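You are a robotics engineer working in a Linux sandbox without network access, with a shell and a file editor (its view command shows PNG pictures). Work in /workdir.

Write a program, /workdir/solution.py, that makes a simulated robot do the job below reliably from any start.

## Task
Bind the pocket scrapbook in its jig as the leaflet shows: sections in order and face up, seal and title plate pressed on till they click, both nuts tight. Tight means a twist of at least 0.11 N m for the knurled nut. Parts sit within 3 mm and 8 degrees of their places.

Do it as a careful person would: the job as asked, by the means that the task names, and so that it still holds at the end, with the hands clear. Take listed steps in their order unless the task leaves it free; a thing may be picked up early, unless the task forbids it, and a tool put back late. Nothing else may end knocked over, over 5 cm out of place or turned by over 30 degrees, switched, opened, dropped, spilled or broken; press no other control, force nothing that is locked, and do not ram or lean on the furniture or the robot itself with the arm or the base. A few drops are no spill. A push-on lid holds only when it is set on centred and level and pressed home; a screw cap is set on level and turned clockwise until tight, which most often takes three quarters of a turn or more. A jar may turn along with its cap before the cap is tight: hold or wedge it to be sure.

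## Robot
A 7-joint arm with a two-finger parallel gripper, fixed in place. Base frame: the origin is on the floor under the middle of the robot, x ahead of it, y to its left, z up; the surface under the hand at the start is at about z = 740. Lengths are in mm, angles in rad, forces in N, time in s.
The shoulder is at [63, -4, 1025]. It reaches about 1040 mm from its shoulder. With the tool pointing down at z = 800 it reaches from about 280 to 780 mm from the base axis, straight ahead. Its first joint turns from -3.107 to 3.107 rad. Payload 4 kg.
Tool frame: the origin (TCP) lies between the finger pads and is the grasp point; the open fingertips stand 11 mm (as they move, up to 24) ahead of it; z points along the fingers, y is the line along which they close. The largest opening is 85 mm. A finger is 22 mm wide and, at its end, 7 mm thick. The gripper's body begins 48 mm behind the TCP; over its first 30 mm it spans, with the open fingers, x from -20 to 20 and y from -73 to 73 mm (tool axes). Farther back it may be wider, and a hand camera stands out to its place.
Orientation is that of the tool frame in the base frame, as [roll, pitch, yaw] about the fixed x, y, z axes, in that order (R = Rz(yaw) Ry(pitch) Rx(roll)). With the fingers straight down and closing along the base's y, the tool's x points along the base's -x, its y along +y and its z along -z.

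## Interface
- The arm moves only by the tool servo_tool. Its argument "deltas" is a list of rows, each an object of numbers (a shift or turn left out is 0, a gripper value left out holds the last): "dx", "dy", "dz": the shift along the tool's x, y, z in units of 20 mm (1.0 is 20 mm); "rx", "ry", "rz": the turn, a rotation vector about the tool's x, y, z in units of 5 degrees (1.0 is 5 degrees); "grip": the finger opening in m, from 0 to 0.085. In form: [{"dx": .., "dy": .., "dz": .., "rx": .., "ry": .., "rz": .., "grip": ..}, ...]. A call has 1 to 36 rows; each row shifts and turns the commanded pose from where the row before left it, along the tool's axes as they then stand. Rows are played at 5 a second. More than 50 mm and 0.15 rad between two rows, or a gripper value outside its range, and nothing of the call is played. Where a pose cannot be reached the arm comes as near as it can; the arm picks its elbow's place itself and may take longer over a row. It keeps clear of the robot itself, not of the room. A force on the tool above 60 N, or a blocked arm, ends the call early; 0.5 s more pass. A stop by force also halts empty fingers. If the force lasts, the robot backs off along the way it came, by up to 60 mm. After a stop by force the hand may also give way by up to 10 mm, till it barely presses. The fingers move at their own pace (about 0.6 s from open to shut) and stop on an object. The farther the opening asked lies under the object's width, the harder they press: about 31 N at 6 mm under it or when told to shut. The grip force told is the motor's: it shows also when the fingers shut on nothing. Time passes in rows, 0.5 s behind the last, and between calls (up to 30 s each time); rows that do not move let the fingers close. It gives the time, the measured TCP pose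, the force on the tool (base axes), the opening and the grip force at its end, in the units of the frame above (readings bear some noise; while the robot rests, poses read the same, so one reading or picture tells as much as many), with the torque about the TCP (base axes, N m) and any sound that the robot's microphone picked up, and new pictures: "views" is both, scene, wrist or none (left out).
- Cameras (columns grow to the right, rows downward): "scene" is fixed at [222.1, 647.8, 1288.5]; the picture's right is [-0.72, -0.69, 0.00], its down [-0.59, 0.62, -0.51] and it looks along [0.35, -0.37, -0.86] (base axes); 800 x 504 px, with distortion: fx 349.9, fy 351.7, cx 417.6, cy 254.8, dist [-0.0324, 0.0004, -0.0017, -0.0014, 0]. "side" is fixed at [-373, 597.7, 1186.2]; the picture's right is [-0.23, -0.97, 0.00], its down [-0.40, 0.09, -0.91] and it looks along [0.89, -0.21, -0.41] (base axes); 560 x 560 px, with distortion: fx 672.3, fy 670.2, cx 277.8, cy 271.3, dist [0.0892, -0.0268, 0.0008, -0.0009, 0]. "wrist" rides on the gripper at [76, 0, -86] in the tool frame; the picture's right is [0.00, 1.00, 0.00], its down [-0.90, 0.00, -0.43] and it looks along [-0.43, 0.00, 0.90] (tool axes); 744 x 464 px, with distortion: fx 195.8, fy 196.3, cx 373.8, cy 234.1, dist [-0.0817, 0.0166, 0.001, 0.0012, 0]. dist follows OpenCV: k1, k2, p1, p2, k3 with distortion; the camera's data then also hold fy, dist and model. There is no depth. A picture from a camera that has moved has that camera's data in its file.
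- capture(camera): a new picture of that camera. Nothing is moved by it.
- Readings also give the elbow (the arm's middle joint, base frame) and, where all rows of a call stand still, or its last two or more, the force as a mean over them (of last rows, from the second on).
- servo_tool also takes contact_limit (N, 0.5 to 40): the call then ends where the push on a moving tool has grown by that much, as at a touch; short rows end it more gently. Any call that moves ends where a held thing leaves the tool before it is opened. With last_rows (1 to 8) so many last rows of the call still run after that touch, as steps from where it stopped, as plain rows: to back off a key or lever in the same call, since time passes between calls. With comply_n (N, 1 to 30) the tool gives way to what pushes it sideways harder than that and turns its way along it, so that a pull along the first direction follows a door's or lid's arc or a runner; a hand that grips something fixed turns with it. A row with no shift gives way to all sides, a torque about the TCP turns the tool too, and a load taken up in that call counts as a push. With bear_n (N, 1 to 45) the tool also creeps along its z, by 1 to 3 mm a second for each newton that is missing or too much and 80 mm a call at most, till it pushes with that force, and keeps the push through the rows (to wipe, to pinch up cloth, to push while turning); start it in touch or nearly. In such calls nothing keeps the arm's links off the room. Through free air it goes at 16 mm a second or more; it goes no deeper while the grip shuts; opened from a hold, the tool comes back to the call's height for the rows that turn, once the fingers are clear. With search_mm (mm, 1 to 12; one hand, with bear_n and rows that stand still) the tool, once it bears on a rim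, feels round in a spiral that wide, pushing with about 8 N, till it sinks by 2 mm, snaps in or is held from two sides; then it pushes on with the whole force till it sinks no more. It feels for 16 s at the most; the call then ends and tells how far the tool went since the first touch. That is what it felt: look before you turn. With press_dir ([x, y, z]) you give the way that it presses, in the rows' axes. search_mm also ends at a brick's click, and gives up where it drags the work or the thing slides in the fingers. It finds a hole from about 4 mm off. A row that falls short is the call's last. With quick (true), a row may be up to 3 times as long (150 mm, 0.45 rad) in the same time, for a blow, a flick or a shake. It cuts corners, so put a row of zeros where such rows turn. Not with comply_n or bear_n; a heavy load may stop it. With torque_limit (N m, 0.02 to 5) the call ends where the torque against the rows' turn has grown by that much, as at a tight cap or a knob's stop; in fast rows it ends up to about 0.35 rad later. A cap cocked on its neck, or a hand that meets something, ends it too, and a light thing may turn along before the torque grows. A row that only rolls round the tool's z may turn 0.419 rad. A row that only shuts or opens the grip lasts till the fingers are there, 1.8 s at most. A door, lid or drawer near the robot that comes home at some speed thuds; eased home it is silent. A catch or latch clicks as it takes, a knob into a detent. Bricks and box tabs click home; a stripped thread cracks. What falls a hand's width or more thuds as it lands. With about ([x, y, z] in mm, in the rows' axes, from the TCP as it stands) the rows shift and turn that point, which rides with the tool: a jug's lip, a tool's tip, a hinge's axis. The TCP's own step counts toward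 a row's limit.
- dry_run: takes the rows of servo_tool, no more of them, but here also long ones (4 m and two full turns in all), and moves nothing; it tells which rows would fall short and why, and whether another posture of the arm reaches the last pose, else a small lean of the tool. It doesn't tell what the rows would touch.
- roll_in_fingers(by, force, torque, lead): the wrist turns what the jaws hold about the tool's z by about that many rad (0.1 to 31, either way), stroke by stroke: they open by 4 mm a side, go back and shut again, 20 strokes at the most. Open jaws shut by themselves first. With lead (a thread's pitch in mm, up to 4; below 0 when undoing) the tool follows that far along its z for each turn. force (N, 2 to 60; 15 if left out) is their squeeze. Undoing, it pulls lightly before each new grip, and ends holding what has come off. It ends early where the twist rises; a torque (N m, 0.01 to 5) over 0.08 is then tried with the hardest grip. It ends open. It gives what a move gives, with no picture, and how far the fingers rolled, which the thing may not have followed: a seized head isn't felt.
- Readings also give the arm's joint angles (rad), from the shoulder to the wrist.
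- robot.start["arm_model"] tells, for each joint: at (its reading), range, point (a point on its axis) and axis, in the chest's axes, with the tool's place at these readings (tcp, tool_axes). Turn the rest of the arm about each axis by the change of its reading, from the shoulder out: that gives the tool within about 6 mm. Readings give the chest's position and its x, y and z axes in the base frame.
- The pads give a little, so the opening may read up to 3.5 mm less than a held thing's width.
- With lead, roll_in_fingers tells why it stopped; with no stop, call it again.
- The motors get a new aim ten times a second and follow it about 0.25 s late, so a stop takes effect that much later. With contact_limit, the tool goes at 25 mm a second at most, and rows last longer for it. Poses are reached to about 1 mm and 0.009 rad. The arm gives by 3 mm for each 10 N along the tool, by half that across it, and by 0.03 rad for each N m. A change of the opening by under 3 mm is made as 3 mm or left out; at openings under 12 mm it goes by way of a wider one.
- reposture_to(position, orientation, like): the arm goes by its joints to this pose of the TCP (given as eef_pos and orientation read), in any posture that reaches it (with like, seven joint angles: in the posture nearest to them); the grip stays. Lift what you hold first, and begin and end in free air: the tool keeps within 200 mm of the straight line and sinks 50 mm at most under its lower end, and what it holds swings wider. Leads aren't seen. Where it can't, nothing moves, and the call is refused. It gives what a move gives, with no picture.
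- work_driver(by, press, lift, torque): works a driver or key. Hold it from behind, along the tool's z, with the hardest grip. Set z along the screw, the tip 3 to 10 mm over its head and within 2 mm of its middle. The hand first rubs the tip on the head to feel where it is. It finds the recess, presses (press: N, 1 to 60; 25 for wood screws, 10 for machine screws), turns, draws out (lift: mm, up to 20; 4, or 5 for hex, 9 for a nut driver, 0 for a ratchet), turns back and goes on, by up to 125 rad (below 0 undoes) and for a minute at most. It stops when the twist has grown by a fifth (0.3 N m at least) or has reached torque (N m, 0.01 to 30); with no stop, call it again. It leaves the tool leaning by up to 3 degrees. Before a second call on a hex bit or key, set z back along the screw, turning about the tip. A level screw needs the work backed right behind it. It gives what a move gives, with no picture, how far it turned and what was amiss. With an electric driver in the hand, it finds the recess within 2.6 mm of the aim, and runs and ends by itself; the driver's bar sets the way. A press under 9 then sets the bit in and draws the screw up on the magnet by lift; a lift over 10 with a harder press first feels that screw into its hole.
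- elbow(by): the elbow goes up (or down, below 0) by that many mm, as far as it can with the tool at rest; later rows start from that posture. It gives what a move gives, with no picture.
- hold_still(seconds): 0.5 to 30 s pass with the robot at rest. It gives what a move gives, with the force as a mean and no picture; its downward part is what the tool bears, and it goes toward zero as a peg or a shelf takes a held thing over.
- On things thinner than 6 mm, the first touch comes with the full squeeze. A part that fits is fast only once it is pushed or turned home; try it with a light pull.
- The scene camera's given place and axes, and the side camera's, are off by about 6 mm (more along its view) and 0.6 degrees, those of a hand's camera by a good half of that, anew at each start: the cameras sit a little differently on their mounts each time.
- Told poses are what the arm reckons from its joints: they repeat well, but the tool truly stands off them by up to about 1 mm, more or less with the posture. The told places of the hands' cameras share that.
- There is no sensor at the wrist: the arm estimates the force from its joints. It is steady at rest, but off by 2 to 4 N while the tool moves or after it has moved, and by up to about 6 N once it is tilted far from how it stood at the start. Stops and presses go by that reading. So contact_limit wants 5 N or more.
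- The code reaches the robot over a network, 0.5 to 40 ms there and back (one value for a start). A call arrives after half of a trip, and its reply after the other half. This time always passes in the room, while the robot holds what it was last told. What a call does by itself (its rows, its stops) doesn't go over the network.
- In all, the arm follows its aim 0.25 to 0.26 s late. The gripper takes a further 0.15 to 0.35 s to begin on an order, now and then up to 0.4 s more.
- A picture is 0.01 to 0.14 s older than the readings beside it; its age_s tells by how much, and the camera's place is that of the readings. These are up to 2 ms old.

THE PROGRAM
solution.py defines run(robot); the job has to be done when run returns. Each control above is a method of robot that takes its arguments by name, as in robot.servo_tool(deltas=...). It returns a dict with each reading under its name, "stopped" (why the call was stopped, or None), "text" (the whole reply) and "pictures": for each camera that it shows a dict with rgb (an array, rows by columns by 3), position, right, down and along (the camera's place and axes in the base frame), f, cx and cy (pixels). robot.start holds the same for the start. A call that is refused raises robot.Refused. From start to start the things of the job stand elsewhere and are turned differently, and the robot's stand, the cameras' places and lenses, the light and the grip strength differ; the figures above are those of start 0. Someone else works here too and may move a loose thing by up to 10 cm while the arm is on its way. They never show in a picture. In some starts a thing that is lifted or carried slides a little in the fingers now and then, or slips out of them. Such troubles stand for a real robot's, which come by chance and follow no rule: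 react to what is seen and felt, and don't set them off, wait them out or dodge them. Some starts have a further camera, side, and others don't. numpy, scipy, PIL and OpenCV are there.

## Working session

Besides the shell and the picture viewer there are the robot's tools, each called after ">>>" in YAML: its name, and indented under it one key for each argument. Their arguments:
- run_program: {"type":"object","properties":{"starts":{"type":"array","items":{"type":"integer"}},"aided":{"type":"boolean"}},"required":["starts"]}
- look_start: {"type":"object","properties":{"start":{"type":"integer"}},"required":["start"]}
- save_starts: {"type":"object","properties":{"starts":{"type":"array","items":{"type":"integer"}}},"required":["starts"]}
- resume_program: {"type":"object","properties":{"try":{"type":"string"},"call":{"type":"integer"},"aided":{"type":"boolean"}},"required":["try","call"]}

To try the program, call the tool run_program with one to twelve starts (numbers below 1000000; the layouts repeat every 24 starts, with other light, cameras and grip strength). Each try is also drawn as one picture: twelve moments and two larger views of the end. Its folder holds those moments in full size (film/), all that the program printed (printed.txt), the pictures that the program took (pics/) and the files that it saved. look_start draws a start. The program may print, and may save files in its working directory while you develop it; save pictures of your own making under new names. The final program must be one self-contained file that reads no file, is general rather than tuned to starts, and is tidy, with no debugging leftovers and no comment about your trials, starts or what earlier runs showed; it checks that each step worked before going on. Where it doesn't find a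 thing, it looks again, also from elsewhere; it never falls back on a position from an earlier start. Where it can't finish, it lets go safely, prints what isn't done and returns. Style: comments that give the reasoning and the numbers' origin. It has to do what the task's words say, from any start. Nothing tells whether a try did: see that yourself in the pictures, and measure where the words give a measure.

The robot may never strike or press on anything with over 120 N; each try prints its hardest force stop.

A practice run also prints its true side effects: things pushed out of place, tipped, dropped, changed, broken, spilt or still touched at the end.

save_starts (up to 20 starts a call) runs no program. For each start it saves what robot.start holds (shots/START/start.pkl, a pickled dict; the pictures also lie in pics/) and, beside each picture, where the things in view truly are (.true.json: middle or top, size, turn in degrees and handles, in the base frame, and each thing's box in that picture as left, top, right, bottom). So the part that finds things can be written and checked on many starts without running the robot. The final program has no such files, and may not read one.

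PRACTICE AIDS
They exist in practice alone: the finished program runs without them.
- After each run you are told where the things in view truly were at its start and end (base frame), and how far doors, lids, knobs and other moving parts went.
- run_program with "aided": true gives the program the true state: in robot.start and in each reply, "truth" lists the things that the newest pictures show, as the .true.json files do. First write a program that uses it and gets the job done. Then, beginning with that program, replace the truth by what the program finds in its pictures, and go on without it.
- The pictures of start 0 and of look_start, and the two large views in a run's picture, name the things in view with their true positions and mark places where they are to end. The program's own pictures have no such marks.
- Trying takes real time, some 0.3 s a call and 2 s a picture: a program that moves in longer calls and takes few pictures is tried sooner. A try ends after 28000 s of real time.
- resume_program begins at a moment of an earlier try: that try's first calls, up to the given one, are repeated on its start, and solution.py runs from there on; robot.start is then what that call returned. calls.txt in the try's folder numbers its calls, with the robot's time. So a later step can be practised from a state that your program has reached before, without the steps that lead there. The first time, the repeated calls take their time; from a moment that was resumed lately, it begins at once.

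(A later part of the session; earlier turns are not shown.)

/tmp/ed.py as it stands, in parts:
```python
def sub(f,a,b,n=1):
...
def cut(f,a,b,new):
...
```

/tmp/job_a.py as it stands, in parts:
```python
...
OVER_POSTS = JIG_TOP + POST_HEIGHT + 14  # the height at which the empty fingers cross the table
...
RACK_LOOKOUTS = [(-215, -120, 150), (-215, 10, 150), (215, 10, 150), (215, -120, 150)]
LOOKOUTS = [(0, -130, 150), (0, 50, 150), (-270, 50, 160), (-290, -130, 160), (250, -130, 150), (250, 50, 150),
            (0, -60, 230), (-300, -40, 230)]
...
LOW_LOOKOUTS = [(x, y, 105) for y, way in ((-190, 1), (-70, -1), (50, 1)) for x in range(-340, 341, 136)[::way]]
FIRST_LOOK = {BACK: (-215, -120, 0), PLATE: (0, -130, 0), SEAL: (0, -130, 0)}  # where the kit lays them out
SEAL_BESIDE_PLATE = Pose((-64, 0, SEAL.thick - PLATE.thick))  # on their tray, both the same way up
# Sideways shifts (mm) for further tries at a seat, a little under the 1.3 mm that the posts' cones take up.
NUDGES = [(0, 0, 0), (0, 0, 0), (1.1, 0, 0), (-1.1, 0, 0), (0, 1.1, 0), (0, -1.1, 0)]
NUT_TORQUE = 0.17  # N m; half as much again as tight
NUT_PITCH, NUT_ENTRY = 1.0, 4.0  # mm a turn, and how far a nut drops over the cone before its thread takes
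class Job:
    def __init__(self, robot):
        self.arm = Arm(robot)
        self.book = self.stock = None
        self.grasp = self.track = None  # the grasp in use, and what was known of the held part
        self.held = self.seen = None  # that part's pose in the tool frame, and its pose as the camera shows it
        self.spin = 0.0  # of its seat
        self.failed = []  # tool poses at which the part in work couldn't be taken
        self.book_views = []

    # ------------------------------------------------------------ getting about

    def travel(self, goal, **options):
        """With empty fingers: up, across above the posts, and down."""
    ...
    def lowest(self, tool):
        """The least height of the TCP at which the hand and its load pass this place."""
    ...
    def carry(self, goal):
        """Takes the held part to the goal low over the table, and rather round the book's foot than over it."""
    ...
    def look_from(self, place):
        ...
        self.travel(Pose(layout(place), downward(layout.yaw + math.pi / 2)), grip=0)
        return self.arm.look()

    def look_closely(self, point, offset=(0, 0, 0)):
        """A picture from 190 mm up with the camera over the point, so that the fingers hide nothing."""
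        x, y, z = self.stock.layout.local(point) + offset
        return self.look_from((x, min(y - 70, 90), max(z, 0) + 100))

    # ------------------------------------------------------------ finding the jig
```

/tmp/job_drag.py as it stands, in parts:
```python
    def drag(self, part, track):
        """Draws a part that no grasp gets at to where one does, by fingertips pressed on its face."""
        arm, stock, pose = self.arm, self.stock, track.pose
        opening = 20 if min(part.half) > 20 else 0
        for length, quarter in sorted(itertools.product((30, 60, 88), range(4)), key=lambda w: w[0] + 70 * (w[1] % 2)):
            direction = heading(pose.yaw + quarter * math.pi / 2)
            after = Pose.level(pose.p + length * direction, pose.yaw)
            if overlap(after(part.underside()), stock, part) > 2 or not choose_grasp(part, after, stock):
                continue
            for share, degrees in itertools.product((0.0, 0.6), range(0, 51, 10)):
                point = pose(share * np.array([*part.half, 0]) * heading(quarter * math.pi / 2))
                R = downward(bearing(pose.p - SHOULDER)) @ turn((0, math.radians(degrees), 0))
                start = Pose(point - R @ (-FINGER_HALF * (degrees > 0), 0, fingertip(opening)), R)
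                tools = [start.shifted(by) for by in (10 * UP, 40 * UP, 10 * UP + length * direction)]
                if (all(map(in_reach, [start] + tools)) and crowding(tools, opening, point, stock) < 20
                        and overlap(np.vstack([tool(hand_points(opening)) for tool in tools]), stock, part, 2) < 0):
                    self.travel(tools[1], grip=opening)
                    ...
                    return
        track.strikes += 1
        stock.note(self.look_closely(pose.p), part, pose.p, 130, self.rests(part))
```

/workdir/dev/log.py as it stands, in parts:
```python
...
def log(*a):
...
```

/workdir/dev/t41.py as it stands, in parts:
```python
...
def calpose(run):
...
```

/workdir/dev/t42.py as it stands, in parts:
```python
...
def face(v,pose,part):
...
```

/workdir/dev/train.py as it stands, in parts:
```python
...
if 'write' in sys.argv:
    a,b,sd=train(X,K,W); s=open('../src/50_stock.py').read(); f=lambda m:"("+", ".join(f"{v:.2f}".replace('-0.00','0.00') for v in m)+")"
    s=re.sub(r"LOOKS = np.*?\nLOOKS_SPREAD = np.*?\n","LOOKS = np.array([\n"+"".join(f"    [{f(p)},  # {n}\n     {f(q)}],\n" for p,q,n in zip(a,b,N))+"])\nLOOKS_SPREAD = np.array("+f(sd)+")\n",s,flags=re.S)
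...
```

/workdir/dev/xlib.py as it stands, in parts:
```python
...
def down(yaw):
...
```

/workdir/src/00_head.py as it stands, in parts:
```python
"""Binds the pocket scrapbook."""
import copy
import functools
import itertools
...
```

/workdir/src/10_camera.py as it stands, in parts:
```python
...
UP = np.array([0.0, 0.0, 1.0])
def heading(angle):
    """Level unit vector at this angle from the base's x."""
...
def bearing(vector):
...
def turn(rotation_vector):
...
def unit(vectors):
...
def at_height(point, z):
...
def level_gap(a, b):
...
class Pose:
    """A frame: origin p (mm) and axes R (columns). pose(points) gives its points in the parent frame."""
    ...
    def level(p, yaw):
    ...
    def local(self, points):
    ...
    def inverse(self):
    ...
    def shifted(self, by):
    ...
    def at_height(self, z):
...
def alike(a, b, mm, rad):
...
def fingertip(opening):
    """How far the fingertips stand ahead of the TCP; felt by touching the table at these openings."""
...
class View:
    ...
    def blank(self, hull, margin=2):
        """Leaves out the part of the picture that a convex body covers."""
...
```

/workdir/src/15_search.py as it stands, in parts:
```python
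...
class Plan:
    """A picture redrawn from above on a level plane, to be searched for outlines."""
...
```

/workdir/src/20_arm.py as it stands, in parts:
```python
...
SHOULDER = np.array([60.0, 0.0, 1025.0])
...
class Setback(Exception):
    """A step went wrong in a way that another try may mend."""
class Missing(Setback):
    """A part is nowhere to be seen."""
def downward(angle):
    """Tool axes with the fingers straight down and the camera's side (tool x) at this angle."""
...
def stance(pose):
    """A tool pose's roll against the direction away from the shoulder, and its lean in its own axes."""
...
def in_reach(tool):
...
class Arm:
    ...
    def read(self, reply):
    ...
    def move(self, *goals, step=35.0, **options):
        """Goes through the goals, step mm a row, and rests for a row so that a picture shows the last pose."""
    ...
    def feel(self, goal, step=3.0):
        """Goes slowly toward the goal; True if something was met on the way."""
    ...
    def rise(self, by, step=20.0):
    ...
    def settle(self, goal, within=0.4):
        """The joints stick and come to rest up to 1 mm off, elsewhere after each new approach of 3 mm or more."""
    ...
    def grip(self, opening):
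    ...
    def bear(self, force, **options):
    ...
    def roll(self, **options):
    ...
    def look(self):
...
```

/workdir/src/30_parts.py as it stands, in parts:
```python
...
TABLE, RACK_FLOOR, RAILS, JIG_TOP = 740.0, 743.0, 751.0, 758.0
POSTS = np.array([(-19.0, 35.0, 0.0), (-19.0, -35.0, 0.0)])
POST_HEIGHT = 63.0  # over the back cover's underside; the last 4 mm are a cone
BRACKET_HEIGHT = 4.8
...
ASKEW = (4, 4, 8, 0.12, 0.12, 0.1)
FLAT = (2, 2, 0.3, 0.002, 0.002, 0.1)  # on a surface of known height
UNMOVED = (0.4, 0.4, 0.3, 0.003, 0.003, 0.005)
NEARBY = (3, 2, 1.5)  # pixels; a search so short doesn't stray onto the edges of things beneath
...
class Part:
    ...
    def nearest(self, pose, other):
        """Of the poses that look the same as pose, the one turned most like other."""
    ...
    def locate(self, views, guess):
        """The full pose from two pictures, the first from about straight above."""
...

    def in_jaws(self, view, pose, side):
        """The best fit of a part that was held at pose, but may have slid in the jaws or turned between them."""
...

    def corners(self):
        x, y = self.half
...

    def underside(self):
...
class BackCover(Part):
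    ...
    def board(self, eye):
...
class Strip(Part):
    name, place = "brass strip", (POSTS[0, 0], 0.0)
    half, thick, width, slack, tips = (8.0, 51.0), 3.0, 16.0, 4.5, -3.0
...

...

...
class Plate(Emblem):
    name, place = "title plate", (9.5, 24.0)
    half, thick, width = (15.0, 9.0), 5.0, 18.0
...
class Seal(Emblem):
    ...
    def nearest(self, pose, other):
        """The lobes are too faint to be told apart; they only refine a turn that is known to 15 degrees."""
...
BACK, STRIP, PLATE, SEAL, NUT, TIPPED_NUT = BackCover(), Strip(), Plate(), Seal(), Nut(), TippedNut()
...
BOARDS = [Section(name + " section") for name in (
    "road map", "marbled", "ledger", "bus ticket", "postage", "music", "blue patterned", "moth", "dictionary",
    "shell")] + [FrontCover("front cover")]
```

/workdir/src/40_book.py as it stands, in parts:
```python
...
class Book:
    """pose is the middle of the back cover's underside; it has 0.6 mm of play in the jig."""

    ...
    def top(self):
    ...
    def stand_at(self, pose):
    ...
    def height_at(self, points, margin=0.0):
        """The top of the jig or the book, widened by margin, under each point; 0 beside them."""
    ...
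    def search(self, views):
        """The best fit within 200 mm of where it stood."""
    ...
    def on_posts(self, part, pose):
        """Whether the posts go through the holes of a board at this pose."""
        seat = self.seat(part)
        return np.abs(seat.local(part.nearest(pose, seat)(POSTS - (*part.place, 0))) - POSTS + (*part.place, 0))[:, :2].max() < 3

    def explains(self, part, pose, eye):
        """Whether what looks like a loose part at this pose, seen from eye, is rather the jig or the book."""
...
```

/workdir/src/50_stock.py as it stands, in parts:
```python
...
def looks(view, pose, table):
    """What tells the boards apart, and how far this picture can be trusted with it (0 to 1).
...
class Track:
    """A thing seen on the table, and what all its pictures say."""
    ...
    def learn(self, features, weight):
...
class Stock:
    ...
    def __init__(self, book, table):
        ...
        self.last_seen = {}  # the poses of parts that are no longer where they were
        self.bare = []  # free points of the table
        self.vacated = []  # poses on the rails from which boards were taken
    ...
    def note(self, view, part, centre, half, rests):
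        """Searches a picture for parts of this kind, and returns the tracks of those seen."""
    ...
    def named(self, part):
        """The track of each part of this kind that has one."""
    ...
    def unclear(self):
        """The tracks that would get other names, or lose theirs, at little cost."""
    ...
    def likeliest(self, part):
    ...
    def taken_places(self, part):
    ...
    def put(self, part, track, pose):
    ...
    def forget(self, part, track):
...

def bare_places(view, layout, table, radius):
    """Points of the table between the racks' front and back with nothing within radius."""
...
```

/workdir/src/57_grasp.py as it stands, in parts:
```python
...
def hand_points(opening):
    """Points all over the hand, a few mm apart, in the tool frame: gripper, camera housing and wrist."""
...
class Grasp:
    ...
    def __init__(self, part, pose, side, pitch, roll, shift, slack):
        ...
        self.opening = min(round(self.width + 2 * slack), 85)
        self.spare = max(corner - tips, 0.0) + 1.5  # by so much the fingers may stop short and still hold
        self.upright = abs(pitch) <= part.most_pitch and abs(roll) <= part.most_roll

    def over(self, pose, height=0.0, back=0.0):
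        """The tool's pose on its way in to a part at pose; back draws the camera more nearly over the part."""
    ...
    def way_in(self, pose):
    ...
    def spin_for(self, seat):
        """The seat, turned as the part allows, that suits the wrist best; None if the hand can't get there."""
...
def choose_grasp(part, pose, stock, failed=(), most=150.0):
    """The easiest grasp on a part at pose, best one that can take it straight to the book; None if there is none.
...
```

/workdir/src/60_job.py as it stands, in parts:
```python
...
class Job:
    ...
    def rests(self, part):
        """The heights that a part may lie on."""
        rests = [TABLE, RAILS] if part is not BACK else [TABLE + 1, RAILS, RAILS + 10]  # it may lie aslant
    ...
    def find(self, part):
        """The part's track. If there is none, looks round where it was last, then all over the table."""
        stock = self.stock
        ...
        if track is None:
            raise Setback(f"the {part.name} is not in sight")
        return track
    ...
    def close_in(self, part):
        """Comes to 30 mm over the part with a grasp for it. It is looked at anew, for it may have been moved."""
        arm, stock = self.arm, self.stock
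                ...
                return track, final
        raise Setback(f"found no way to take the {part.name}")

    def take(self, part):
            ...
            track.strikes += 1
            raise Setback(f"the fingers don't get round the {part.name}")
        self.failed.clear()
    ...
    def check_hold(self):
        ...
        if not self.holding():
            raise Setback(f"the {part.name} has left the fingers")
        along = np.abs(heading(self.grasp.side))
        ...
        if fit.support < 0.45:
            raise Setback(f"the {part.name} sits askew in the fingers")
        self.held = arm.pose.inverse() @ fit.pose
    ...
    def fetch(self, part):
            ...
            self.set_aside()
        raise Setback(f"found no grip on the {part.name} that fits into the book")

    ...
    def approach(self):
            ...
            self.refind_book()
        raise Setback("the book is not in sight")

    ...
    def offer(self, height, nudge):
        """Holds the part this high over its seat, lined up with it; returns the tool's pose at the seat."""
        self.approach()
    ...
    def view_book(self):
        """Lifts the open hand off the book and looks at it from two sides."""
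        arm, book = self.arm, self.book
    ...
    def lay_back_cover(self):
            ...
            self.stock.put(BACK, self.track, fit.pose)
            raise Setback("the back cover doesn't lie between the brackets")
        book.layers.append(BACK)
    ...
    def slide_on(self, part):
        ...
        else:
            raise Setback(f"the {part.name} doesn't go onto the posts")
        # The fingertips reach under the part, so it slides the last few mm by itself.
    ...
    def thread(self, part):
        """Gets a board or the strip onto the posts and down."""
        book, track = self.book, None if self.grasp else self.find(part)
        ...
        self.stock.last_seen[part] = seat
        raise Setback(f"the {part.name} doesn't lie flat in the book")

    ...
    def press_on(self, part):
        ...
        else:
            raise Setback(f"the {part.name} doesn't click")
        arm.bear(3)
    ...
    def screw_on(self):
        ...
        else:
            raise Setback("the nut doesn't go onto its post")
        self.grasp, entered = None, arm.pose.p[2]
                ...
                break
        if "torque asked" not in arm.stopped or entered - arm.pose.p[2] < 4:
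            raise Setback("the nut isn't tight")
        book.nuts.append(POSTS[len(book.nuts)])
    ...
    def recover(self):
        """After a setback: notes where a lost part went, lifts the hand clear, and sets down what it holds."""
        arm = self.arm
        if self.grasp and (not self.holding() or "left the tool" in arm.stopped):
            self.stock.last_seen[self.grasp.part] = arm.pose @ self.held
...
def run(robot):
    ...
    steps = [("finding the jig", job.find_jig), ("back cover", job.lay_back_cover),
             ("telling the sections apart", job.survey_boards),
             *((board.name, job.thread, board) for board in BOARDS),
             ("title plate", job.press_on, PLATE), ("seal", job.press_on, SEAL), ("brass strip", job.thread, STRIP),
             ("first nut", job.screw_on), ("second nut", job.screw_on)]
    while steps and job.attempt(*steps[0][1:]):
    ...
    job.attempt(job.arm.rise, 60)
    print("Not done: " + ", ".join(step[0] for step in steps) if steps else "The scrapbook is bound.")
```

```bash
cd /workdir; cat > /tmp/job_c.py <<'E'
    # ------------------------------------------------------------ finding parts

    def rests(self, part):
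        """The heights that a part may lie on."""
        rests = [TABLE, RAILS] if part is not BACK else [TABLE + 1, RAILS, RAILS + 10]  # it may lie aslant
        if part in self.stock.last_seen and level_gap(self.stock.last_seen[part].p, self.book.pose.p) < 130:
            rests += list(np.arange(JIG_TOP + self.book.top, JIG_TOP - 5, -12))
        return rests

    def survey_boards(self):
        """Sees every board from close by, and again from other sides while it isn't clear which is which."""
        stock = self.stock
        for place in RACK_LOOKOUTS:
            view = self.look_from(place)
            stock.note(view, BOARDS[0], view.camera.p, 260, [RAILS])
            stock.note_bare(view)
        tracks = stock.named(BOARDS[0]).values()
        for offset in ((0, 0, 0), (-30, 25, 0), (30, 25, 0), (0, 55, 0)):  # the hand's shadow moves along
            for track in sorted(tracks, key=lambda track: -stock.layout.local(track.pose.p)[0]):
                view = self.look_closely(track.pose.p, offset)
                track.strikes += track not in stock.note(view, BOARDS[0], track.pose.p, 130, [RAILS])
            tracks = stock.unclear()

    def find(self, part):
        """The part's track. If there is none, looks round where it was last, then all over the table."""
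        stock = self.stock
        if part in stock.last_seen and not stock.likeliest(part):
            near = stock.last_seen[part].p
            stock.note(self.look_closely(near), part, near, 170, self.rests(part))
        start = stock.last_seen[part].p if part in stock.last_seen else stock.layout(FIRST_LOOK.get(part, (0, 50, 0)))
        for place in sorted(LOOKOUTS, key=lambda place: level_gap(stock.layout(place), start) + 3 * place[2]) + LOW_LOOKOUTS:
            if stock.likeliest(part):
                break
            view = self.look_from(place)
            stock.note(view, part, view.camera.p, 1.8 * min(place[2], 160), self.rests(part))
        track = stock.likeliest(part)
        if track is None:
            raise Missing(f"the {part.name} is not in sight")
        return track

    # ------------------------------------------------------------ taking and setting down

    def close_in(self, part):
        """Comes to 30 mm over the part with a grasp for it. It is looked at anew, for it may have been moved."""
        arm, stock = self.arm, self.stock
        for _ in range(10):
            track = self.find(part)
            planned = track.pose
            grasp = choose_grasp(part, planned, stock, self.failed)
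            if grasp:
                self.travel(grasp.way_in(planned)[0], grip=grasp.opening)
            views = [arm.look() if grasp else self.look_closely(planned.p)]
            if track not in stock.note(views[0], part, planned.p, 130, [planned.p[2] - part.thick]):
                stock.forget(part, track)
                stock.last_seen.setdefault(part, planned)
                continue
            if stock.likeliest(part) is not track or not alike(track.pose, planned, 6, 0.12):
                continue
            if not grasp:
                self.drag(part, track)
                continue
            arm.move(grasp.over(track.pose, 30))
            views.append(arm.look())
            fit = part.locate(views, track.pose)
            track.pose = fit.pose
            track.strikes += fit.quality < part.least
            if part in BOARDS:
                track.learn(*looks(views[1], fit.pose, stock.table))
            final = choose_grasp(part, fit.pose, stock, self.failed)
            if fit.quality >= part.least and stock.likeliest(part) is track and final:
                if not alike(final.over(fit.pose), grasp.over(fit.pose), 25, 0.3):
                    self.travel(final.way_in(fit.pose)[0])
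                arm.move(final.over(fit.pose, 30), grip=final.opening)
                return track, final
        raise Missing(f"found no way to take the {part.name}")

    def reach_down(self, track, grasp):
        """Lowers the open fingers round the part. False if they land on something too high for a grip."""
        arm, part = self.arm, grasp.part
        arm.settle(grasp.over(track.pose, part.thick + 8 - min(part.tips, 0) + part.stands), within=0.8)
        goal = grasp.over(track.pose)
        if not part.small or (isinstance(part, Emblem) and part not in self.stock.handled):
            return not arm.feel(goal, step=5) or np.linalg.norm(arm.pose.p - goal.p) < grasp.spare
        # Pictures tell a small part's height only to 3 mm, so the fingertips feel for what it lies on.
        touched = arm.feel(goal.shifted(-7 * UP), step=3)
        floor = arm.pose.p[2] - goal.p[2] + grasp.clearance
        if touched and floor > 4.5:
            return False
        track.pose = track.pose.shifted(touched * floor * UP)
        arm.move(grasp.over(track.pose))
        return True

    def take(self, part):
        arm, stock = self.arm, self.stock
        for _ in range(4):
            track, grasp = self.close_in(part)
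            self.failed.append(grasp.over(track.pose))
            if self.reach_down(track, grasp):
                arm.grip(grasp.width - 10)
                stock.handled.add(part)
                if grasp.width - 3.5 < arm.opening < part.width + 2:
                    break
                arm.grip(grasp.opening)
            arm.move(grasp.over(track.pose, 40), step=15)
        else:
            track.strikes += 1
            raise Setback(f"the fingers don't get round the {part.name}")
        self.failed.clear()
        self.grasp, self.track, self.held = grasp, track, arm.pose.inverse() @ track.pose
        self.held.p[1] = grasp.tool.inverse().p[1]  # the jaws centre it
        self.seen = self.held
        stock.taken(part, track)
        self.check_hold(first=True)
        arm.move(arm.aim.at_height(max(self.lowest(arm.aim), arm.aim.p[2] + 10)), step=10)

    def holding(self):
        return self.grasp is not None and self.arm.opening > self.grasp.width - 6

    def check_hold(self, first=False):
        """Sees how the part sits in the fingers. True if it has slid along them or turned between them."""
        arm, part = self.arm, self.grasp.part
        if not self.holding():
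            raise Setback(f"the {part.name} has left the fingers")
        view, before = arm.look(), arm.pose @ self.seen
        steady = part.fit([view], before, JUST_GRIPPED if first else UNMOVED, NEARBY[not first:])
        moved = part.in_jaws(view, before, self.grasp.side)
        fit = moved if moved.support > steady.support + 0.15 else steady
        if fit.support < 0.4:
            raise Setback(f"the {part.name} sits askew in the fingers")
        if first or fit is moved:
            seen = arm.pose.inverse() @ fit.pose
            # The camera sees a held part from the side. A small one was better seen from above, before the grip.
            if fit is moved or not part.small:
                self.held = seen @ self.seen.inverse() @ self.held
            self.seen = seen
        return not alike(fit.pose, before, 1.5, 0.03)

    def tool_for(self, pose):
        return pose @ self.held.inverse()

    def let_go(self):
        opening, self.grasp = self.grasp.opening, None
        self.arm.grip(opening)

    def spare_places(self):
        """Level poses for the held part with nothing near them: on the racks first, and the nearest first."""
        part, stock = self.grasp.part, self.stock
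        rest = RAILS if part.half[1] > 40 else RACK_FLOOR  # the rails lie 36 mm either side of a board's middle
        racks = [slot.at_height(rest + part.thick) for slot in stock.vacated]
        table = [Pose.level(at_height(point, TABLE + part.thick), stock.layout.yaw) for point in stock.bare]
        taken = stock.taken_places(part)
        for poses in (racks, table):
            for pose in sorted(poses, key=lambda pose: level_gap(pose.p, self.arm.pose.p)):
                if (all(level_gap(pose.p, point) > 75 for point in taken)
                        and not self.book.height_at(pose(part.underside()), 20).any()):
                    yield pose

    def put_down(self, pose):
        arm, tool = self.arm, self.tool_for(pose)
        self.carry(tool.at_height(max(self.lowest(tool), tool.p[2] + 5)))
        arm.feel(tool.shifted(-4 * UP), step=4)
        self.let_go()
        arm.rise(30)

    def set_aside(self):
        """Sets the held part down, best where an upright hand can take it to the book."""
        part, stock = self.grasp.part, self.stock
        spins = (0.0, math.pi) if len(part.spins) <= 2 else part.spins[::3]
        poses = (pose.spun(spin) for pose in self.spare_places() for spin in spins)
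        poses = list(itertools.islice((pose for pose in poses if in_reach(self.tool_for(pose))
                                       and in_reach(self.tool_for(pose).shifted(30 * UP))), 150))
        # It may come to lie a little farther off than meant.
        handy = (pose for pose in poses
                 if choose_grasp(part, pose.shifted(8 * unit(at_height(pose.p - SHOULDER, 0))), stock, most=2.9))
        pose = next(handy, poses[0] if poses else self.track.pose)
        self.put_down(pose)
        stock.put(part, self.track, pose)

    def fits_book(self):
        """Finds the turn of the held part's seat that the wrist can reach. False if the grip doesn't allow any."""
        part, seat = self.grasp.part, self.book.seat(self.grasp.part)
        spun = self.grasp.spin_for(seat)
        if spun is None:
            return False
        self.spin, tool = spun.yaw - seat.yaw, self.tool_for(spun)
        tips = spun.local(tool((0, 0, fingertip(part.width))))[2] + part.thick
        leans = np.degrees(np.abs(stance(tool)[1][:2]))
        return all(leans < (part.most_roll + 3, part.most_pitch + 4)) and (tips > -2 or not part.small)

    def fetch(self, part):
        """Gets the part into an upright hand, if need be by setting it down and taking it again."""
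        for _ in range(3):
            if not self.grasp:
                self.take(part)
            if self.fits_book():
                return
            self.set_aside()
        raise Setback(f"found no grip on the {part.name} that fits into the book")

    def stand_up(self):
        """Sets a nut that lies on its side back on a face. From a lean of 33 degrees on it falls that way."""
        self.take(TIPPED_NUT)
        for place, flip in itertools.product(self.spare_places(), TIPPED_NUT.spins):
            leaning = Pose(place.p - 6 * UP, turn(UP * bearing(place.p - SHOULDER)) @ turn((0, -1.05, 0))).spun(flip)
            pose = leaning @ Pose(TIPPED_NUT.thick / 2 * UP)
            tool = self.tool_for(pose)
            if tool.R[2, 0] > 0 and in_reach(tool) and in_reach(tool.shifted(30 * UP)):  # the camera on top
                self.put_down(pose)
                self.stock.last_seen[NUT] = self.stock.last_seen[TIPPED_NUT] = place
                return
        raise Setback("found no place to stand the nut up")

E
cat > /tmp/job_d.py <<'E'
    # ------------------------------------------------------------ building the book

    def look_past_load(self):
        view = self.arm.look()
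        if self.grasp:
            view.blank((self.arm.pose @ self.held)(self.grasp.part.corners()))
        return view

    def gate(self):
        """A place near the held part's seat from which the part doesn't hide the book."""
        book, part = self.book, self.grasp.part
        tool = self.tool_for(book.seat(part).spun(self.spin))
        if part.small or part is STRIP:  # with the camera over the seat
            gate = tool.shifted(book.pose.R @ (-28 * (part is STRIP), 0, POST_HEIGHT + 5 - book.top) - 55 * tool.R[:, 0])
            return gate.at_height(max(gate.p[2], self.lowest(gate)))
        # From the right a board gets to its seat without crossing the posts.
        aside = max((tool.R[:, 1], -tool.R[:, 1]), key=lambda way: way @ book.pose.R @ (1, -0.5, 0))
        gates = [tool.shifted(mm * at_height(aside, 0) - 20 * tool.R[:, 0]) for mm in range(70, 131, 5)]
        return min((gate.at_height(self.lowest(gate)) for gate in gates), key=lambda gate: round(gate.p[2]))

    def approach(self):
        """Brings the held part to the book, and measures where that stands now."""
        book = self.book
        for _ in range(2):
            self.carry(self.gate())
            view = self.look_past_load()
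            fit = book.fit([view], book.pose)
            if fit.support > 0.5 and alike(fit.pose, book.pose, 2.0, 0.025):
                # A board's gate is low and to one side, so it takes the last pictures from above as well.
                self.book_views = [view] + self.book_views[-2:] * (self.grasp.part in BOARDS + [BACK])
                book.stand_at(book.fit(self.book_views, book.pose).pose)
                return
            if not self.refind_book():
                return

    def refind_book(self):
        """Looks for the book from high up and from two sides. True if someone has moved it."""
        arm, book = self.arm, self.book
        before, R = book.pose, arm.aim.R if self.grasp else downward(book.pose.yaw + math.pi / 2)
        for height in (OVER_POSTS + 55, OVER_POSTS + 55, OVER_POSTS + 130):
            arm.move(arm.aim.at_height(height))
            expected, self.book_views = book.pose, []
            for side in (-50, 50):
                arm.move(Pose(at_height(expected.p + R @ (-85, side, 0), height), R))
                self.book_views.append(self.look_past_load())
            fit = book.search(self.book_views)
            if fit.support > 0.5:
                book.stand_at(fit.pose)
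                if level_gap(fit.pose.p, expected.p) < 15:
                    return not alike(book.pose, before, 3, 0.04)
        raise Setback("the book is not in sight")

    def offer(self, part, height, nudge=(0, 0, 0)):
        """Holds the part this high over its seat, lined up with it; returns the tool's pose at the seat."""
        self.fetch(part)
        if not any(nudge) or level_gap((self.arm.pose @ self.held).p, self.book.seat(part).p) > 10:
            self.approach()
        seat = self.book.seat(part).shifted(self.book.pose.R @ nudge).spun(self.spin)
        tool = self.tool_for(seat).shifted(height * UP)
        self.carry(tool.at_height(max(tool.p[2] + 3, min(self.lowest(tool), tool.p[2] + 8))))
        self.check_hold()
        self.arm.settle(self.tool_for(seat).shifted(height * UP))
        return self.tool_for(seat)

    def short_of(self, seated):
        return self.arm.pose.p[2] - seated.p[2]

    def view_book(self):
        """Lifts the open hand off the book and looks at it from two sides."""
        arm, book = self.arm, self.book
        if level_gap(arm.aim.p, book.pose.p) > 45:
            self.travel(Pose(at_height(book.pose.p, OVER_POSTS + 20), downward(book.pose.yaw + math.pi / 2)), grip=70)
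        arm.move(arm.aim.at_height(OVER_POSTS + 20), step=20)
        self.book_views = [arm.look()]
        arm.move(arm.aim.shifted(book.pose.R @ (-45, 0, 0) - 30 * arm.aim.R[:, 0]))
        self.book_views.append(arm.look())
        return self.book_views

    def lay_back_cover(self):
        arm, book = self.arm, self.book
        for nudge in NUDGES:
            seated = self.offer(BACK, BRACKET_HEIGHT + 3, 0.7 * np.array(nudge))
            arm.feel(seated.shifted(-3 * UP), step=2)
            if self.short_of(seated) < 2.8:
                break
            arm.rise(10)
        self.let_go()
        fit = BACK.fit(self.view_book(), book.seat(BACK), ASKEW)
        # On a bracket's top one side would lie 5 mm high, a tilt of 0.045 at the least.
        if fit.quality < BACK.least or not alike(fit.pose, book.seat(BACK), 2.5, 0.025):
            self.stock.put(BACK, self.track, fit.pose)
            raise Setback("the back cover doesn't lie between the brackets")
        book.layers.append(BACK)
        book.stand_at(fit.pose)

    def slide_on(self, part):
        arm, free = self.arm, POST_HEIGHT - self.book.top
        for nudge in NUDGES:
            seated = self.offer(part, free + 3, nudge)
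            # A board that misses one post only turns between the fingers, and too lightly to be felt.
            if not arm.feel(seated.shifted((free - 6) * UP), step=2) and not self.check_hold():
                break
            arm.rise(12, step=6)
            self.check_hold()
        else:
            raise Setback(f"the {part.name} doesn't go onto the posts")
        # The fingertips reach under the part, so it slides the last few mm by itself.
        tips = seated(hand_points(round(arm.opening)))[:, 2].min()
        arm.feel(seated.shifted(max(JIG_TOP + self.book.top + 1 - tips, 0) * UP), step=5)
        self.let_go()

    def lies_home(self, part):
        """Whether a board lies flat in the book. One that has stuck on the posts is pushed down."""
        book = self.book
        for _ in range(3):
            views, seat = self.view_book(), book.seat(part)
            fit = part.on_book(views, seat)
            if fit.support < 0.4 or fit.pose.p[2] < seat.p[2] - part.thick / 2 or not book.on_posts(part, fit.pose):
                return False
            if alike(fit.pose, seat, 2.5, 0.05):
                return True
            self.push_down(book.pose((POSTS[0, 0] + 3, 0, book.top + part.thick)), [10])
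        return False

    def thread(self, part):
        """Gets a board or the strip onto the posts and down."""
        book, last = self.book, self.stock.last_seen.get(part)
        # One that slipped out of the fingers over the posts may be on them already.
        if self.grasp or last is None or not book.on_posts(part, last) or not self.lies_home(part):
            self.slide_on(part)
            self.stock.last_seen[part] = book.seat(part)
            if not self.lies_home(part):
                self.refind_book()
                raise Setback(f"the {part.name} doesn't lie flat in the book")
        book.layers.append(part)

    def touch(self, point):
        """Comes down on a point of the book with shut fingers; returns how much higher they meet it."""
        arm = self.arm
        tool = Pose(point + fingertip(0) * UP, downward(bearing(arm.aim.R[:, 0])))
        self.travel(tool.at_height(OVER_POSTS + fingertip(0)), grip=0)
        arm.feel(tool.shifted(-4 * UP), step=3)
        return self.short_of(tool)

    def push_down(self, point, forces):
        """Presses on a point of the book, harder and harder until a click is heard."""
        self.touch(point)
        for force in forces:
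            if not self.arm.clicked:
                self.arm.bear(force)
        self.arm.rise(15)

    def press_on(self, part):
        """The fingers can't follow an emblem into its frame, so they set it there and then press on its top."""
        arm, book = self.arm, self.book
        seated = self.offer(part, 6)
        arm.clicked = False
        arm.feel(seated.shifted(-3 * UP), step=2)
        self.let_go()
        self.stock.last_seen[part] = book.seat(part)
        self.push_down(book.seat(part).p, (12, 24, 33))  # a push fit takes 30 N at the most
        if not arm.clicked:
            raise Setback(f"the {part.name} doesn't click")
        arm.clicked = False
        book.emblems.append(part)

    def set_nut(self):
        """Sets a nut on the next post. It can't be lifted off again: the light book would come along."""
        arm, free = self.arm, POST_HEIGHT - self.book.top
        try:
            self.fetch(NUT)
        except Missing:
            self.stand_up()
        for nudge in NUDGES:
            seated = self.offer(NUT, free + 3, nudge)
            if arm.feel(seated.shifted((free - NUT_ENTRY - 4) * UP), step=2):
                arm.bear(8, search_mm=3)
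                if self.short_of(seated) < free - NUT_ENTRY / 2:
                    break
            arm.rise(12)
        else:
            raise Setback("the nut doesn't go onto its post")
        self.axis = (arm.pose @ self.held).p
        self.let_go()

    def tighten(self):
        arm, book = self.arm, self.book
        # The turning fingers sweep over the seal, whose top lies 4 mm over a tight nut's underside.
        height = JIG_TOP + book.top + 7 + fingertip(NUT.width)
        for _ in range(7):  # it takes six turns
            arm.settle(Pose(at_height(self.axis, height), downward(bearing(arm.aim.R[:, 0]))))
            arm.roll(by=10, lead=NUT_PITCH, torque=NUT_TORQUE)
            if arm.stopped:
                break
            self.axis = arm.pose.p
        if "torque asked" not in arm.stopped or self.touch(book.seat(NUT).p) > 2.5:
            raise Setback("the nut isn't tight")
        arm.rise(15)
        book.nuts.append(POSTS[len(book.nuts)])

    # ------------------------------------------------------------ setbacks

    def recover(self):
        """After a setback: notes where a lost part went, lifts the hand clear, and sets down what it holds."""
        arm, stock = self.arm, self.stock
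        if self.grasp and (not self.holding() or "left the tool" in arm.stopped):
            stock.last_seen[self.grasp.part] = arm.pose @ self.held
            if self.grasp.part is NUT:
                stock.last_seen[TIPPED_NUT] = stock.last_seen[NUT]
            self.grasp = None
        if self.grasp:
            arm.feel(arm.aim.at_height(max(self.lowest(arm.aim), arm.aim.p[2])), step=5)
            self.set_aside()
        else:
            arm.feel(arm.aim.at_height(max(OVER_POSTS + fingertip(0), arm.aim.p[2])), step=5)

    def attempt(self, step, *arguments):
        """Tries a step until it works. Returns None then, and otherwise what stood in its way."""
        patience = 10
        while patience > 0:
            try:
                return step(*arguments)
            except (Setback, self.arm.robot.Refused) as setback:
                reason = str(setback)
                patience -= 3 if isinstance(setback, Missing) else 1
            for _ in range(3):
                with contextlib.suppress(Setback, self.arm.robot.Refused):
                    self.recover()
                    break
        return reason

    def withdraw(self):
        """Lets go of what the hand may still hold, once that rests on something, and lifts the hand clear."""
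        with contextlib.suppress(Setback):
            if self.grasp:
                self.arm.feel(self.arm.aim.at_height(TABLE), step=5)
                self.let_go()
        with contextlib.suppress(Setback):
            self.arm.move(self.arm.aim.at_height(max(self.arm.aim.p[2], OVER_POSTS + 100)))


def run(robot):
    job = Job(robot)
    steps = [("finding the jig", job.find_jig), ("back cover", job.lay_back_cover),
             ("telling the sections apart", job.survey_boards),
             *((board.name, job.thread, board) for board in BOARDS),
             ("title plate", job.press_on, PLATE), ("seal", job.press_on, SEAL), ("brass strip", job.thread, STRIP),
             ("first nut", job.set_nut), ("tightening it", job.tighten),
             ("second nut", job.set_nut), ("tightening it", job.tighten)]
    trouble = None
    while steps and not (trouble := job.attempt(*steps[0][1:])):
        steps.pop(0)
    job.withdraw()
    print(f"Stopped, as {trouble}. Not done: {', '.join(step[0] for step in steps)}." if steps else "The scrapbook is bound.")
E
cat /tmp/job_a.py /tmp/job_b.py /tmp/job_c.py /tmp/job_drag.py /tmp/job_d.py > src/60_job.py
python - <<'E'
import sys; sys.path.insert(0,'/tmp')
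from ed import *
sub('00_head.py','import copy\n','import contextlib\nimport copy\n')
f='60_job.py'
sub(f,'''        self.book_views = []

    # ---''','''        self.book_views = []
        self.axis = None  # a point on the post whose nut is being turned

    # ---''')
sub(f,'''SEAL_BESIDE_PLATE = Pose((-64, 0, SEAL.thick - PLATE.thick))  # on their tray, both the same way up
''','')
sub(f,'''        for length, quarter in sorted(''','''        if track.quality < 0.65:  # too doubtful to be pushed about
            track.strikes += 1
            return
        for length, quarter in sorted(''')
sub(f,'''        track.strikes += 1
        stock.note(self.look_closely(pose.p), part, pose.p, 130, self.rests(part))
''','''        track.strikes += 1
''')
f='57_grasp.py'
sub(f,'''        self.spare = max(corner - tips, 0.0) + 1.5  # by so much the fingers may stop short and still hold
''','''        self.clearance = tips - corner  # of the lowest finger over the part's underside
        self.spare = max(-self.clearance, 0.0) + 1.5  # by so much the fingers may stop short and still hold
''')
f='50_stock.py'
sub(f,'''        self.bare = []''','''        self.handled = set()  # parts that the jaws have closed on
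        self.bare = []''')
s=open('/workdir/src/50_stock.py').read()
i=s.index('def bare_places(')
s=s[:i].rstrip()+'''

    def taken(self, part, track):
        self.forget(part, track)
        on_rails = track.pose.tilt < 0.02 and abs(track.pose.p[2] - part.thick - RAILS) < 1
        if on_rails and part in BOARDS + [BACK]:
            self.vacated.append(track.pose)
        if part is PLATE and not self.tracks(SEAL):  # the seal lies beside it on their tray, the same way up
            self.put(SEAL, Track(None), track.pose @ Pose((-64, 0, SEAL.thick - PLATE.thick)))

    def note_bare(self, view):
        """Notes points of the table, between the racks' front and back, with room for a board."""
        plan = Plan(view, at_height(view.camera.p, TABLE), 300, 2.0)
        hue = np.log(cv2.GaussianBlur(np.maximum(plan.rgb, 0), (0, 0), 1.5) + 8) - np.log(self.table + 8)
        bare = plan.seen & (plan.steepness < 0.05) & (np.ptp(hue, axis=-1) < 0.2)
        room = plan.step * cv2.distanceTransform(np.pad(bare, 1).astype(np.uint8), cv2.DIST_L2, 5)[1:-1, 1:-1]
        # A wall beyond the table's rim is as plain as the table, but doesn't join up with what lies round the racks.
        patches = cv2.connectedComponents((room > 3).astype(np.uint8))[1]
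        table_top = np.isin(patches, patches[(room > 3) & (np.abs(self.layout.local(plan.points)[..., 0]) < 330)])
        points = plan.points[::10, ::10][(table_top & (room > 64))[::10, ::10]]
        self.bare += [point for point in points if np.all(np.abs(self.layout.local(point)[:2]) < (480, 130))]
'''
open('/workdir/src/50_stock.py','w').write(s)
f='40_book.py'
cut(f,'''        seat = self.seat(part)
        return np.abs(seat.local''','    def explains','''        seat, own = self.seat(part), POSTS - (*part.place, 0)
        return all(level_gap(hole, post) < 3 for hole, post in zip(part.nearest(pose, seat)(own), seat(own)))

''')
f='30_parts.py'
sub(f,'''UNMOVED = (''','''JUST_GRIPPED = (1, 1, 0.5, 0.015, 0.015, 0.03)
UNMOVED = (''')
cut(f,'    def in_jaws','    def corners','''    def firmest(self, views, pose, shifts, sigma):
        return max((self.fit(views, pose @ shift, sigma, NEARBY) for shift in shifts), key=lambda fit: fit.support)

    def in_jaws(self, view, pose, side):
        """The fit of a part that was held at pose, but may have slid in the jaws or turned between them."""
        along, across = heading(side), heading(side + math.pi / 2)
        shifts = [Pose(mm * UP) for mm in (0, -3, -6, 3)]
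        if self.small:
            return self.firmest([view], pose, shifts, (0.3, 0.3, 1.5, 0.005, 0.005, 0.02))
        shifts += [Pose(mm * along) for mm in (-4, 4)] + [Pose(0 * UP, turn(a * across)) for a in (-0.14, -0.07, 0.07, 0.14)]
        return self.firmest([view], pose, shifts, np.r_[1 + 2 * np.abs(along[:2]), 1, 0.05 - 0.035 * np.abs(along[:2]), 0.03])

    def on_book(self, views, seat):
        """The fit of a board at its seat or stuck above it; if it isn't there, that of the board beneath."""
        rises = (0, -self.thick, *range(4, round(JIG_TOP + POST_HEIGHT - seat.p[2]) + 6, 4))
        return self.firmest(views, seat, [Pose(rise * UP) for rise in rises], (1, 1, 1.5, 0.04, 0.06, 0.02))

''')
E
bash dev/build.sh; cat > dev/t58.py <<'E'
from t41 import *
for s in (0,4,7,1,2):
    run=f'023_start{s}'; lay,mt=calpose(run); st=steps(run); vs=views(run); names={b.name:b for b in BOARDS+[STRIP]}
    book=Book(lay); book.layers=[BACK]; prev=None; out=[]
    for (v0,kind,name),(v1,_,_) in zip(st,st[1:]):
        vb=[f for f in vs[v0:v1] if 'view_book' in f][-2:]
        if not vb: continue
        V=[lv(f,None) for f in vb]
        if name not in names:
            if kind=='lay_back_cover': f=book.search(V); book.stand_at(f.pose)
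            prev=V; continue
        p=names[name]; seat=book.seat(p)
        def d(f): return f"{f.pose.p[2]-seat.p[2]:.1f} s{f.support:.2f} t{math.degrees(f.pose.tilt):.1f} g{level_gap(f.pose.p,seat.p):.1f}"
        out.append(f"{name[:5]} {d(p.on_book(V,seat))} / {d(p.on_book(prev,seat))}")
        book.layers.append(p); prev=V; book.stand_at(book.fit(V,book.pose).pose)
    print(s); print('\n'.join(' | '.join(out[i:i+3]) for i in range(0,len(out),3)))
E
cd dev; python t58.py
```

```text
1983 solution.py
0
road  0.1 s0.90 t0.5 g0.6 / -0.5 s0.79 t5.5 g0.6 | marbl -1.0 s0.79 t1.6 g0.8 / -4.3 s0.90 t0.5 g0.2 | ledge 0.2 s0.84 t0.4 g1.0 / -4.8 s0.79 t1.0 g0.4
bus t 0.3 s0.84 t0.6 g0.5 / -3.8 s0.83 t0.6 g0.3 | posta 0.4 s0.84 t0.8 g0.7 / -4.1 s0.84 t0.6 g0.2 | music 0.5 s0.82 t1.7 g0.7 / -3.4 s0.85 t0.5 g0.4
blue  0.1 s0.86 t0.9 g0.3 / -3.9 s0.83 t1.7 g0.3 | moth  0.6 s0.85 t0.0 g1.9 / -4.3 s0.86 t0.9 g0.3 | dicti 0.8 s0.84 t0.1 g0.4 / -3.7 s0.85 t0.1 g0.7
shell 0.5 s0.85 t0.9 g1.3 / -3.6 s0.83 t0.1 g0.1 | front -0.2 s0.71 t1.2 g0.1 / -5.0 s0.77 t1.2 g1.7 | brass 0.1 s0.79 t3.1 g0.5 / 3.8 s0.73 t6.1 g1.5
4
road  1.2 s0.85 t0.4 g0.5 / -0.3 s0.66 t8.8 g1.1 | marbl -0.4 s0.73 t1.3 g1.2 / -3.2 s0.85 t0.4 g0.3 | ledge 0.7 s0.72 t0.7 g0.5 / -4.6 s0.73 t1.3 g0.8
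bus t 1.0 s0.80 t0.4 g0.9 / -3.6 s0.72 t0.6 g0.4 | posta 1.0 s0.84 t1.6 g0.5 / -3.3 s0.80 t0.5 g1.0 | music 0.8 s0.84 t0.3 g0.2 / -3.6 s0.84 t1.7 g0.4
blue  0.8 s0.89 t0.2 g0.6 / -3.4 s0.84 t0.2 g0.4 | moth  1.0 s0.84 t0.5 g0.3 / -3.6 s0.89 t0.2 g0.3 | dicti 0.9 s0.78 t0.3 g0.4 / -3.4 s0.84 t0.5 g0.3
shell 0.3 s0.78 t1.0 g0.7 / -3.4 s0.77 t0.4 g0.8 | front -0.6 s0.69 t1.3 g0.5 / -4.5 s0.63 t1.3 g1.1 | brass -0.7 s0.69 t1.0 g0.8 / -0.4 s0.64 t5.3 g0.1
7
road  0.4 s0.81 t1.1 g0.6 / -0.9 s0.67 t7.3 g1.0 | marbl 0.5 s0.71 t1.9 g0.5 / -3.6 s0.81 t0.7 g0.1 | ledge 0.6 s0.77 t0.2 g0.5 / -4.0 s0.72 t2.7 g1.0
bus t 0.9 s0.79 t0.5 g0.5 / -3.9 s0.77 t0.4 g0.7 | posta 0.9 s0.84 t0.2 g0.9 / -3.5 s0.79 t0.5 g0.4 | music 1.0 s0.80 t0.3 g0.6 / -3.3 s0.79 t0.9 g0.2
blue  0.5 s0.88 t0.6 g0.5 / -3.4 s0.80 t0.3 g0.7 | moth  0.9 s0.80 t1.9 g1.2 / -3.7 s0.88 t0.5 g0.3 | dicti 0.9 s0.81 t0.1 g0.7 / -3.8 s0.80 t0.8 g0.5
shell 0.9 s0.81 t0.3 g0.4 / -3.5 s0.81 t0.1 g0.9 | front -0.2 s0.75 t1.3 g0.3 / -4.3 s0.66 t0.8 g1.4 | brass -0.5 s0.76 t1.2 g1.0 / -3.0 s0.69 t2.9 g1.3
1
road  -0.2 s0.87 t0.6 g1.1 / 0.1 s0.70 t8.4 g1.2 | marbl -0.3 s0.76 t0.2 g0.8 / -4.5 s0.87 t0.5 g0.8 | ledge 0.5 s0.83 t0.2 g0.5 / -4.7 s0.77 t0.3 g1.1
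bus t 1.3 s0.82 t0.9 g0.8 / -3.6 s0.83 t0.1 g0.2 | posta 0.3 s0.81 t0.8 g1.1 / -3.2 s0.81 t0.7 g1.0 | music 0.5 s0.85 t1.6 g0.4 / -4.1 s0.81 t0.8 g0.5
blue  -0.1 s0.85 t0.9 g1.0 / -3.9 s0.85 t1.6 g0.4 | moth  0.6 s0.86 t0.8 g1.1 / -4.4 s0.86 t0.8 g0.4 | dicti 1.0 s0.84 t0.3 g0.2 / -3.8 s0.86 t0.8 g0.6
shell 0.3 s0.85 t0.2 g0.6 / -3.3 s0.84 t0.3 g0.6 | front 0.4 s0.76 t0.4 g0.8 / -4.9 s0.71 t1.1 g0.9 | brass -0.4 s0.77 t1.0 g0.8 / 5.7 s0.73 t7.2 g1.9
2
road  1.2 s0.92 t0.4 g0.2 / -1.7 s0.83 t1.5 g3.2 | marbl -0.8 s0.76 t1.6 g0.6 / -3.2 s0.91 t0.4 g0.3 | ledge 0.3 s0.86 t1.2 g0.6 / -4.9 s0.76 t1.3 g0.5
bus t 0.8 s0.81 t0.4 g0.3 / -3.9 s0.85 t1.1 g0.4 | posta 1.5 s0.83 t1.8 g0.8 / -3.4 s0.81 t0.3 g0.4 | music 0.7 s0.83 t0.2 g0.4 / -2.6 s0.83 t1.2 g0.4
blue  0.9 s0.89 t0.6 g0.8 / -3.7 s0.83 t0.2 g0.3 | moth  1.2 s0.88 t0.1 g0.4 / -3.5 s0.89 t0.6 g0.4 | dicti 1.4 s0.82 t0.3 g0.6 / -3.1 s0.88 t0.3 g0.8
shell 0.3 s0.82 t0.5 g0.7 / -3.0 s0.82 t0.2 g0.5 | front 2.4 s0.71 t2.4 g0.7 / -5.4 s0.72 t1.6 g0.5
```

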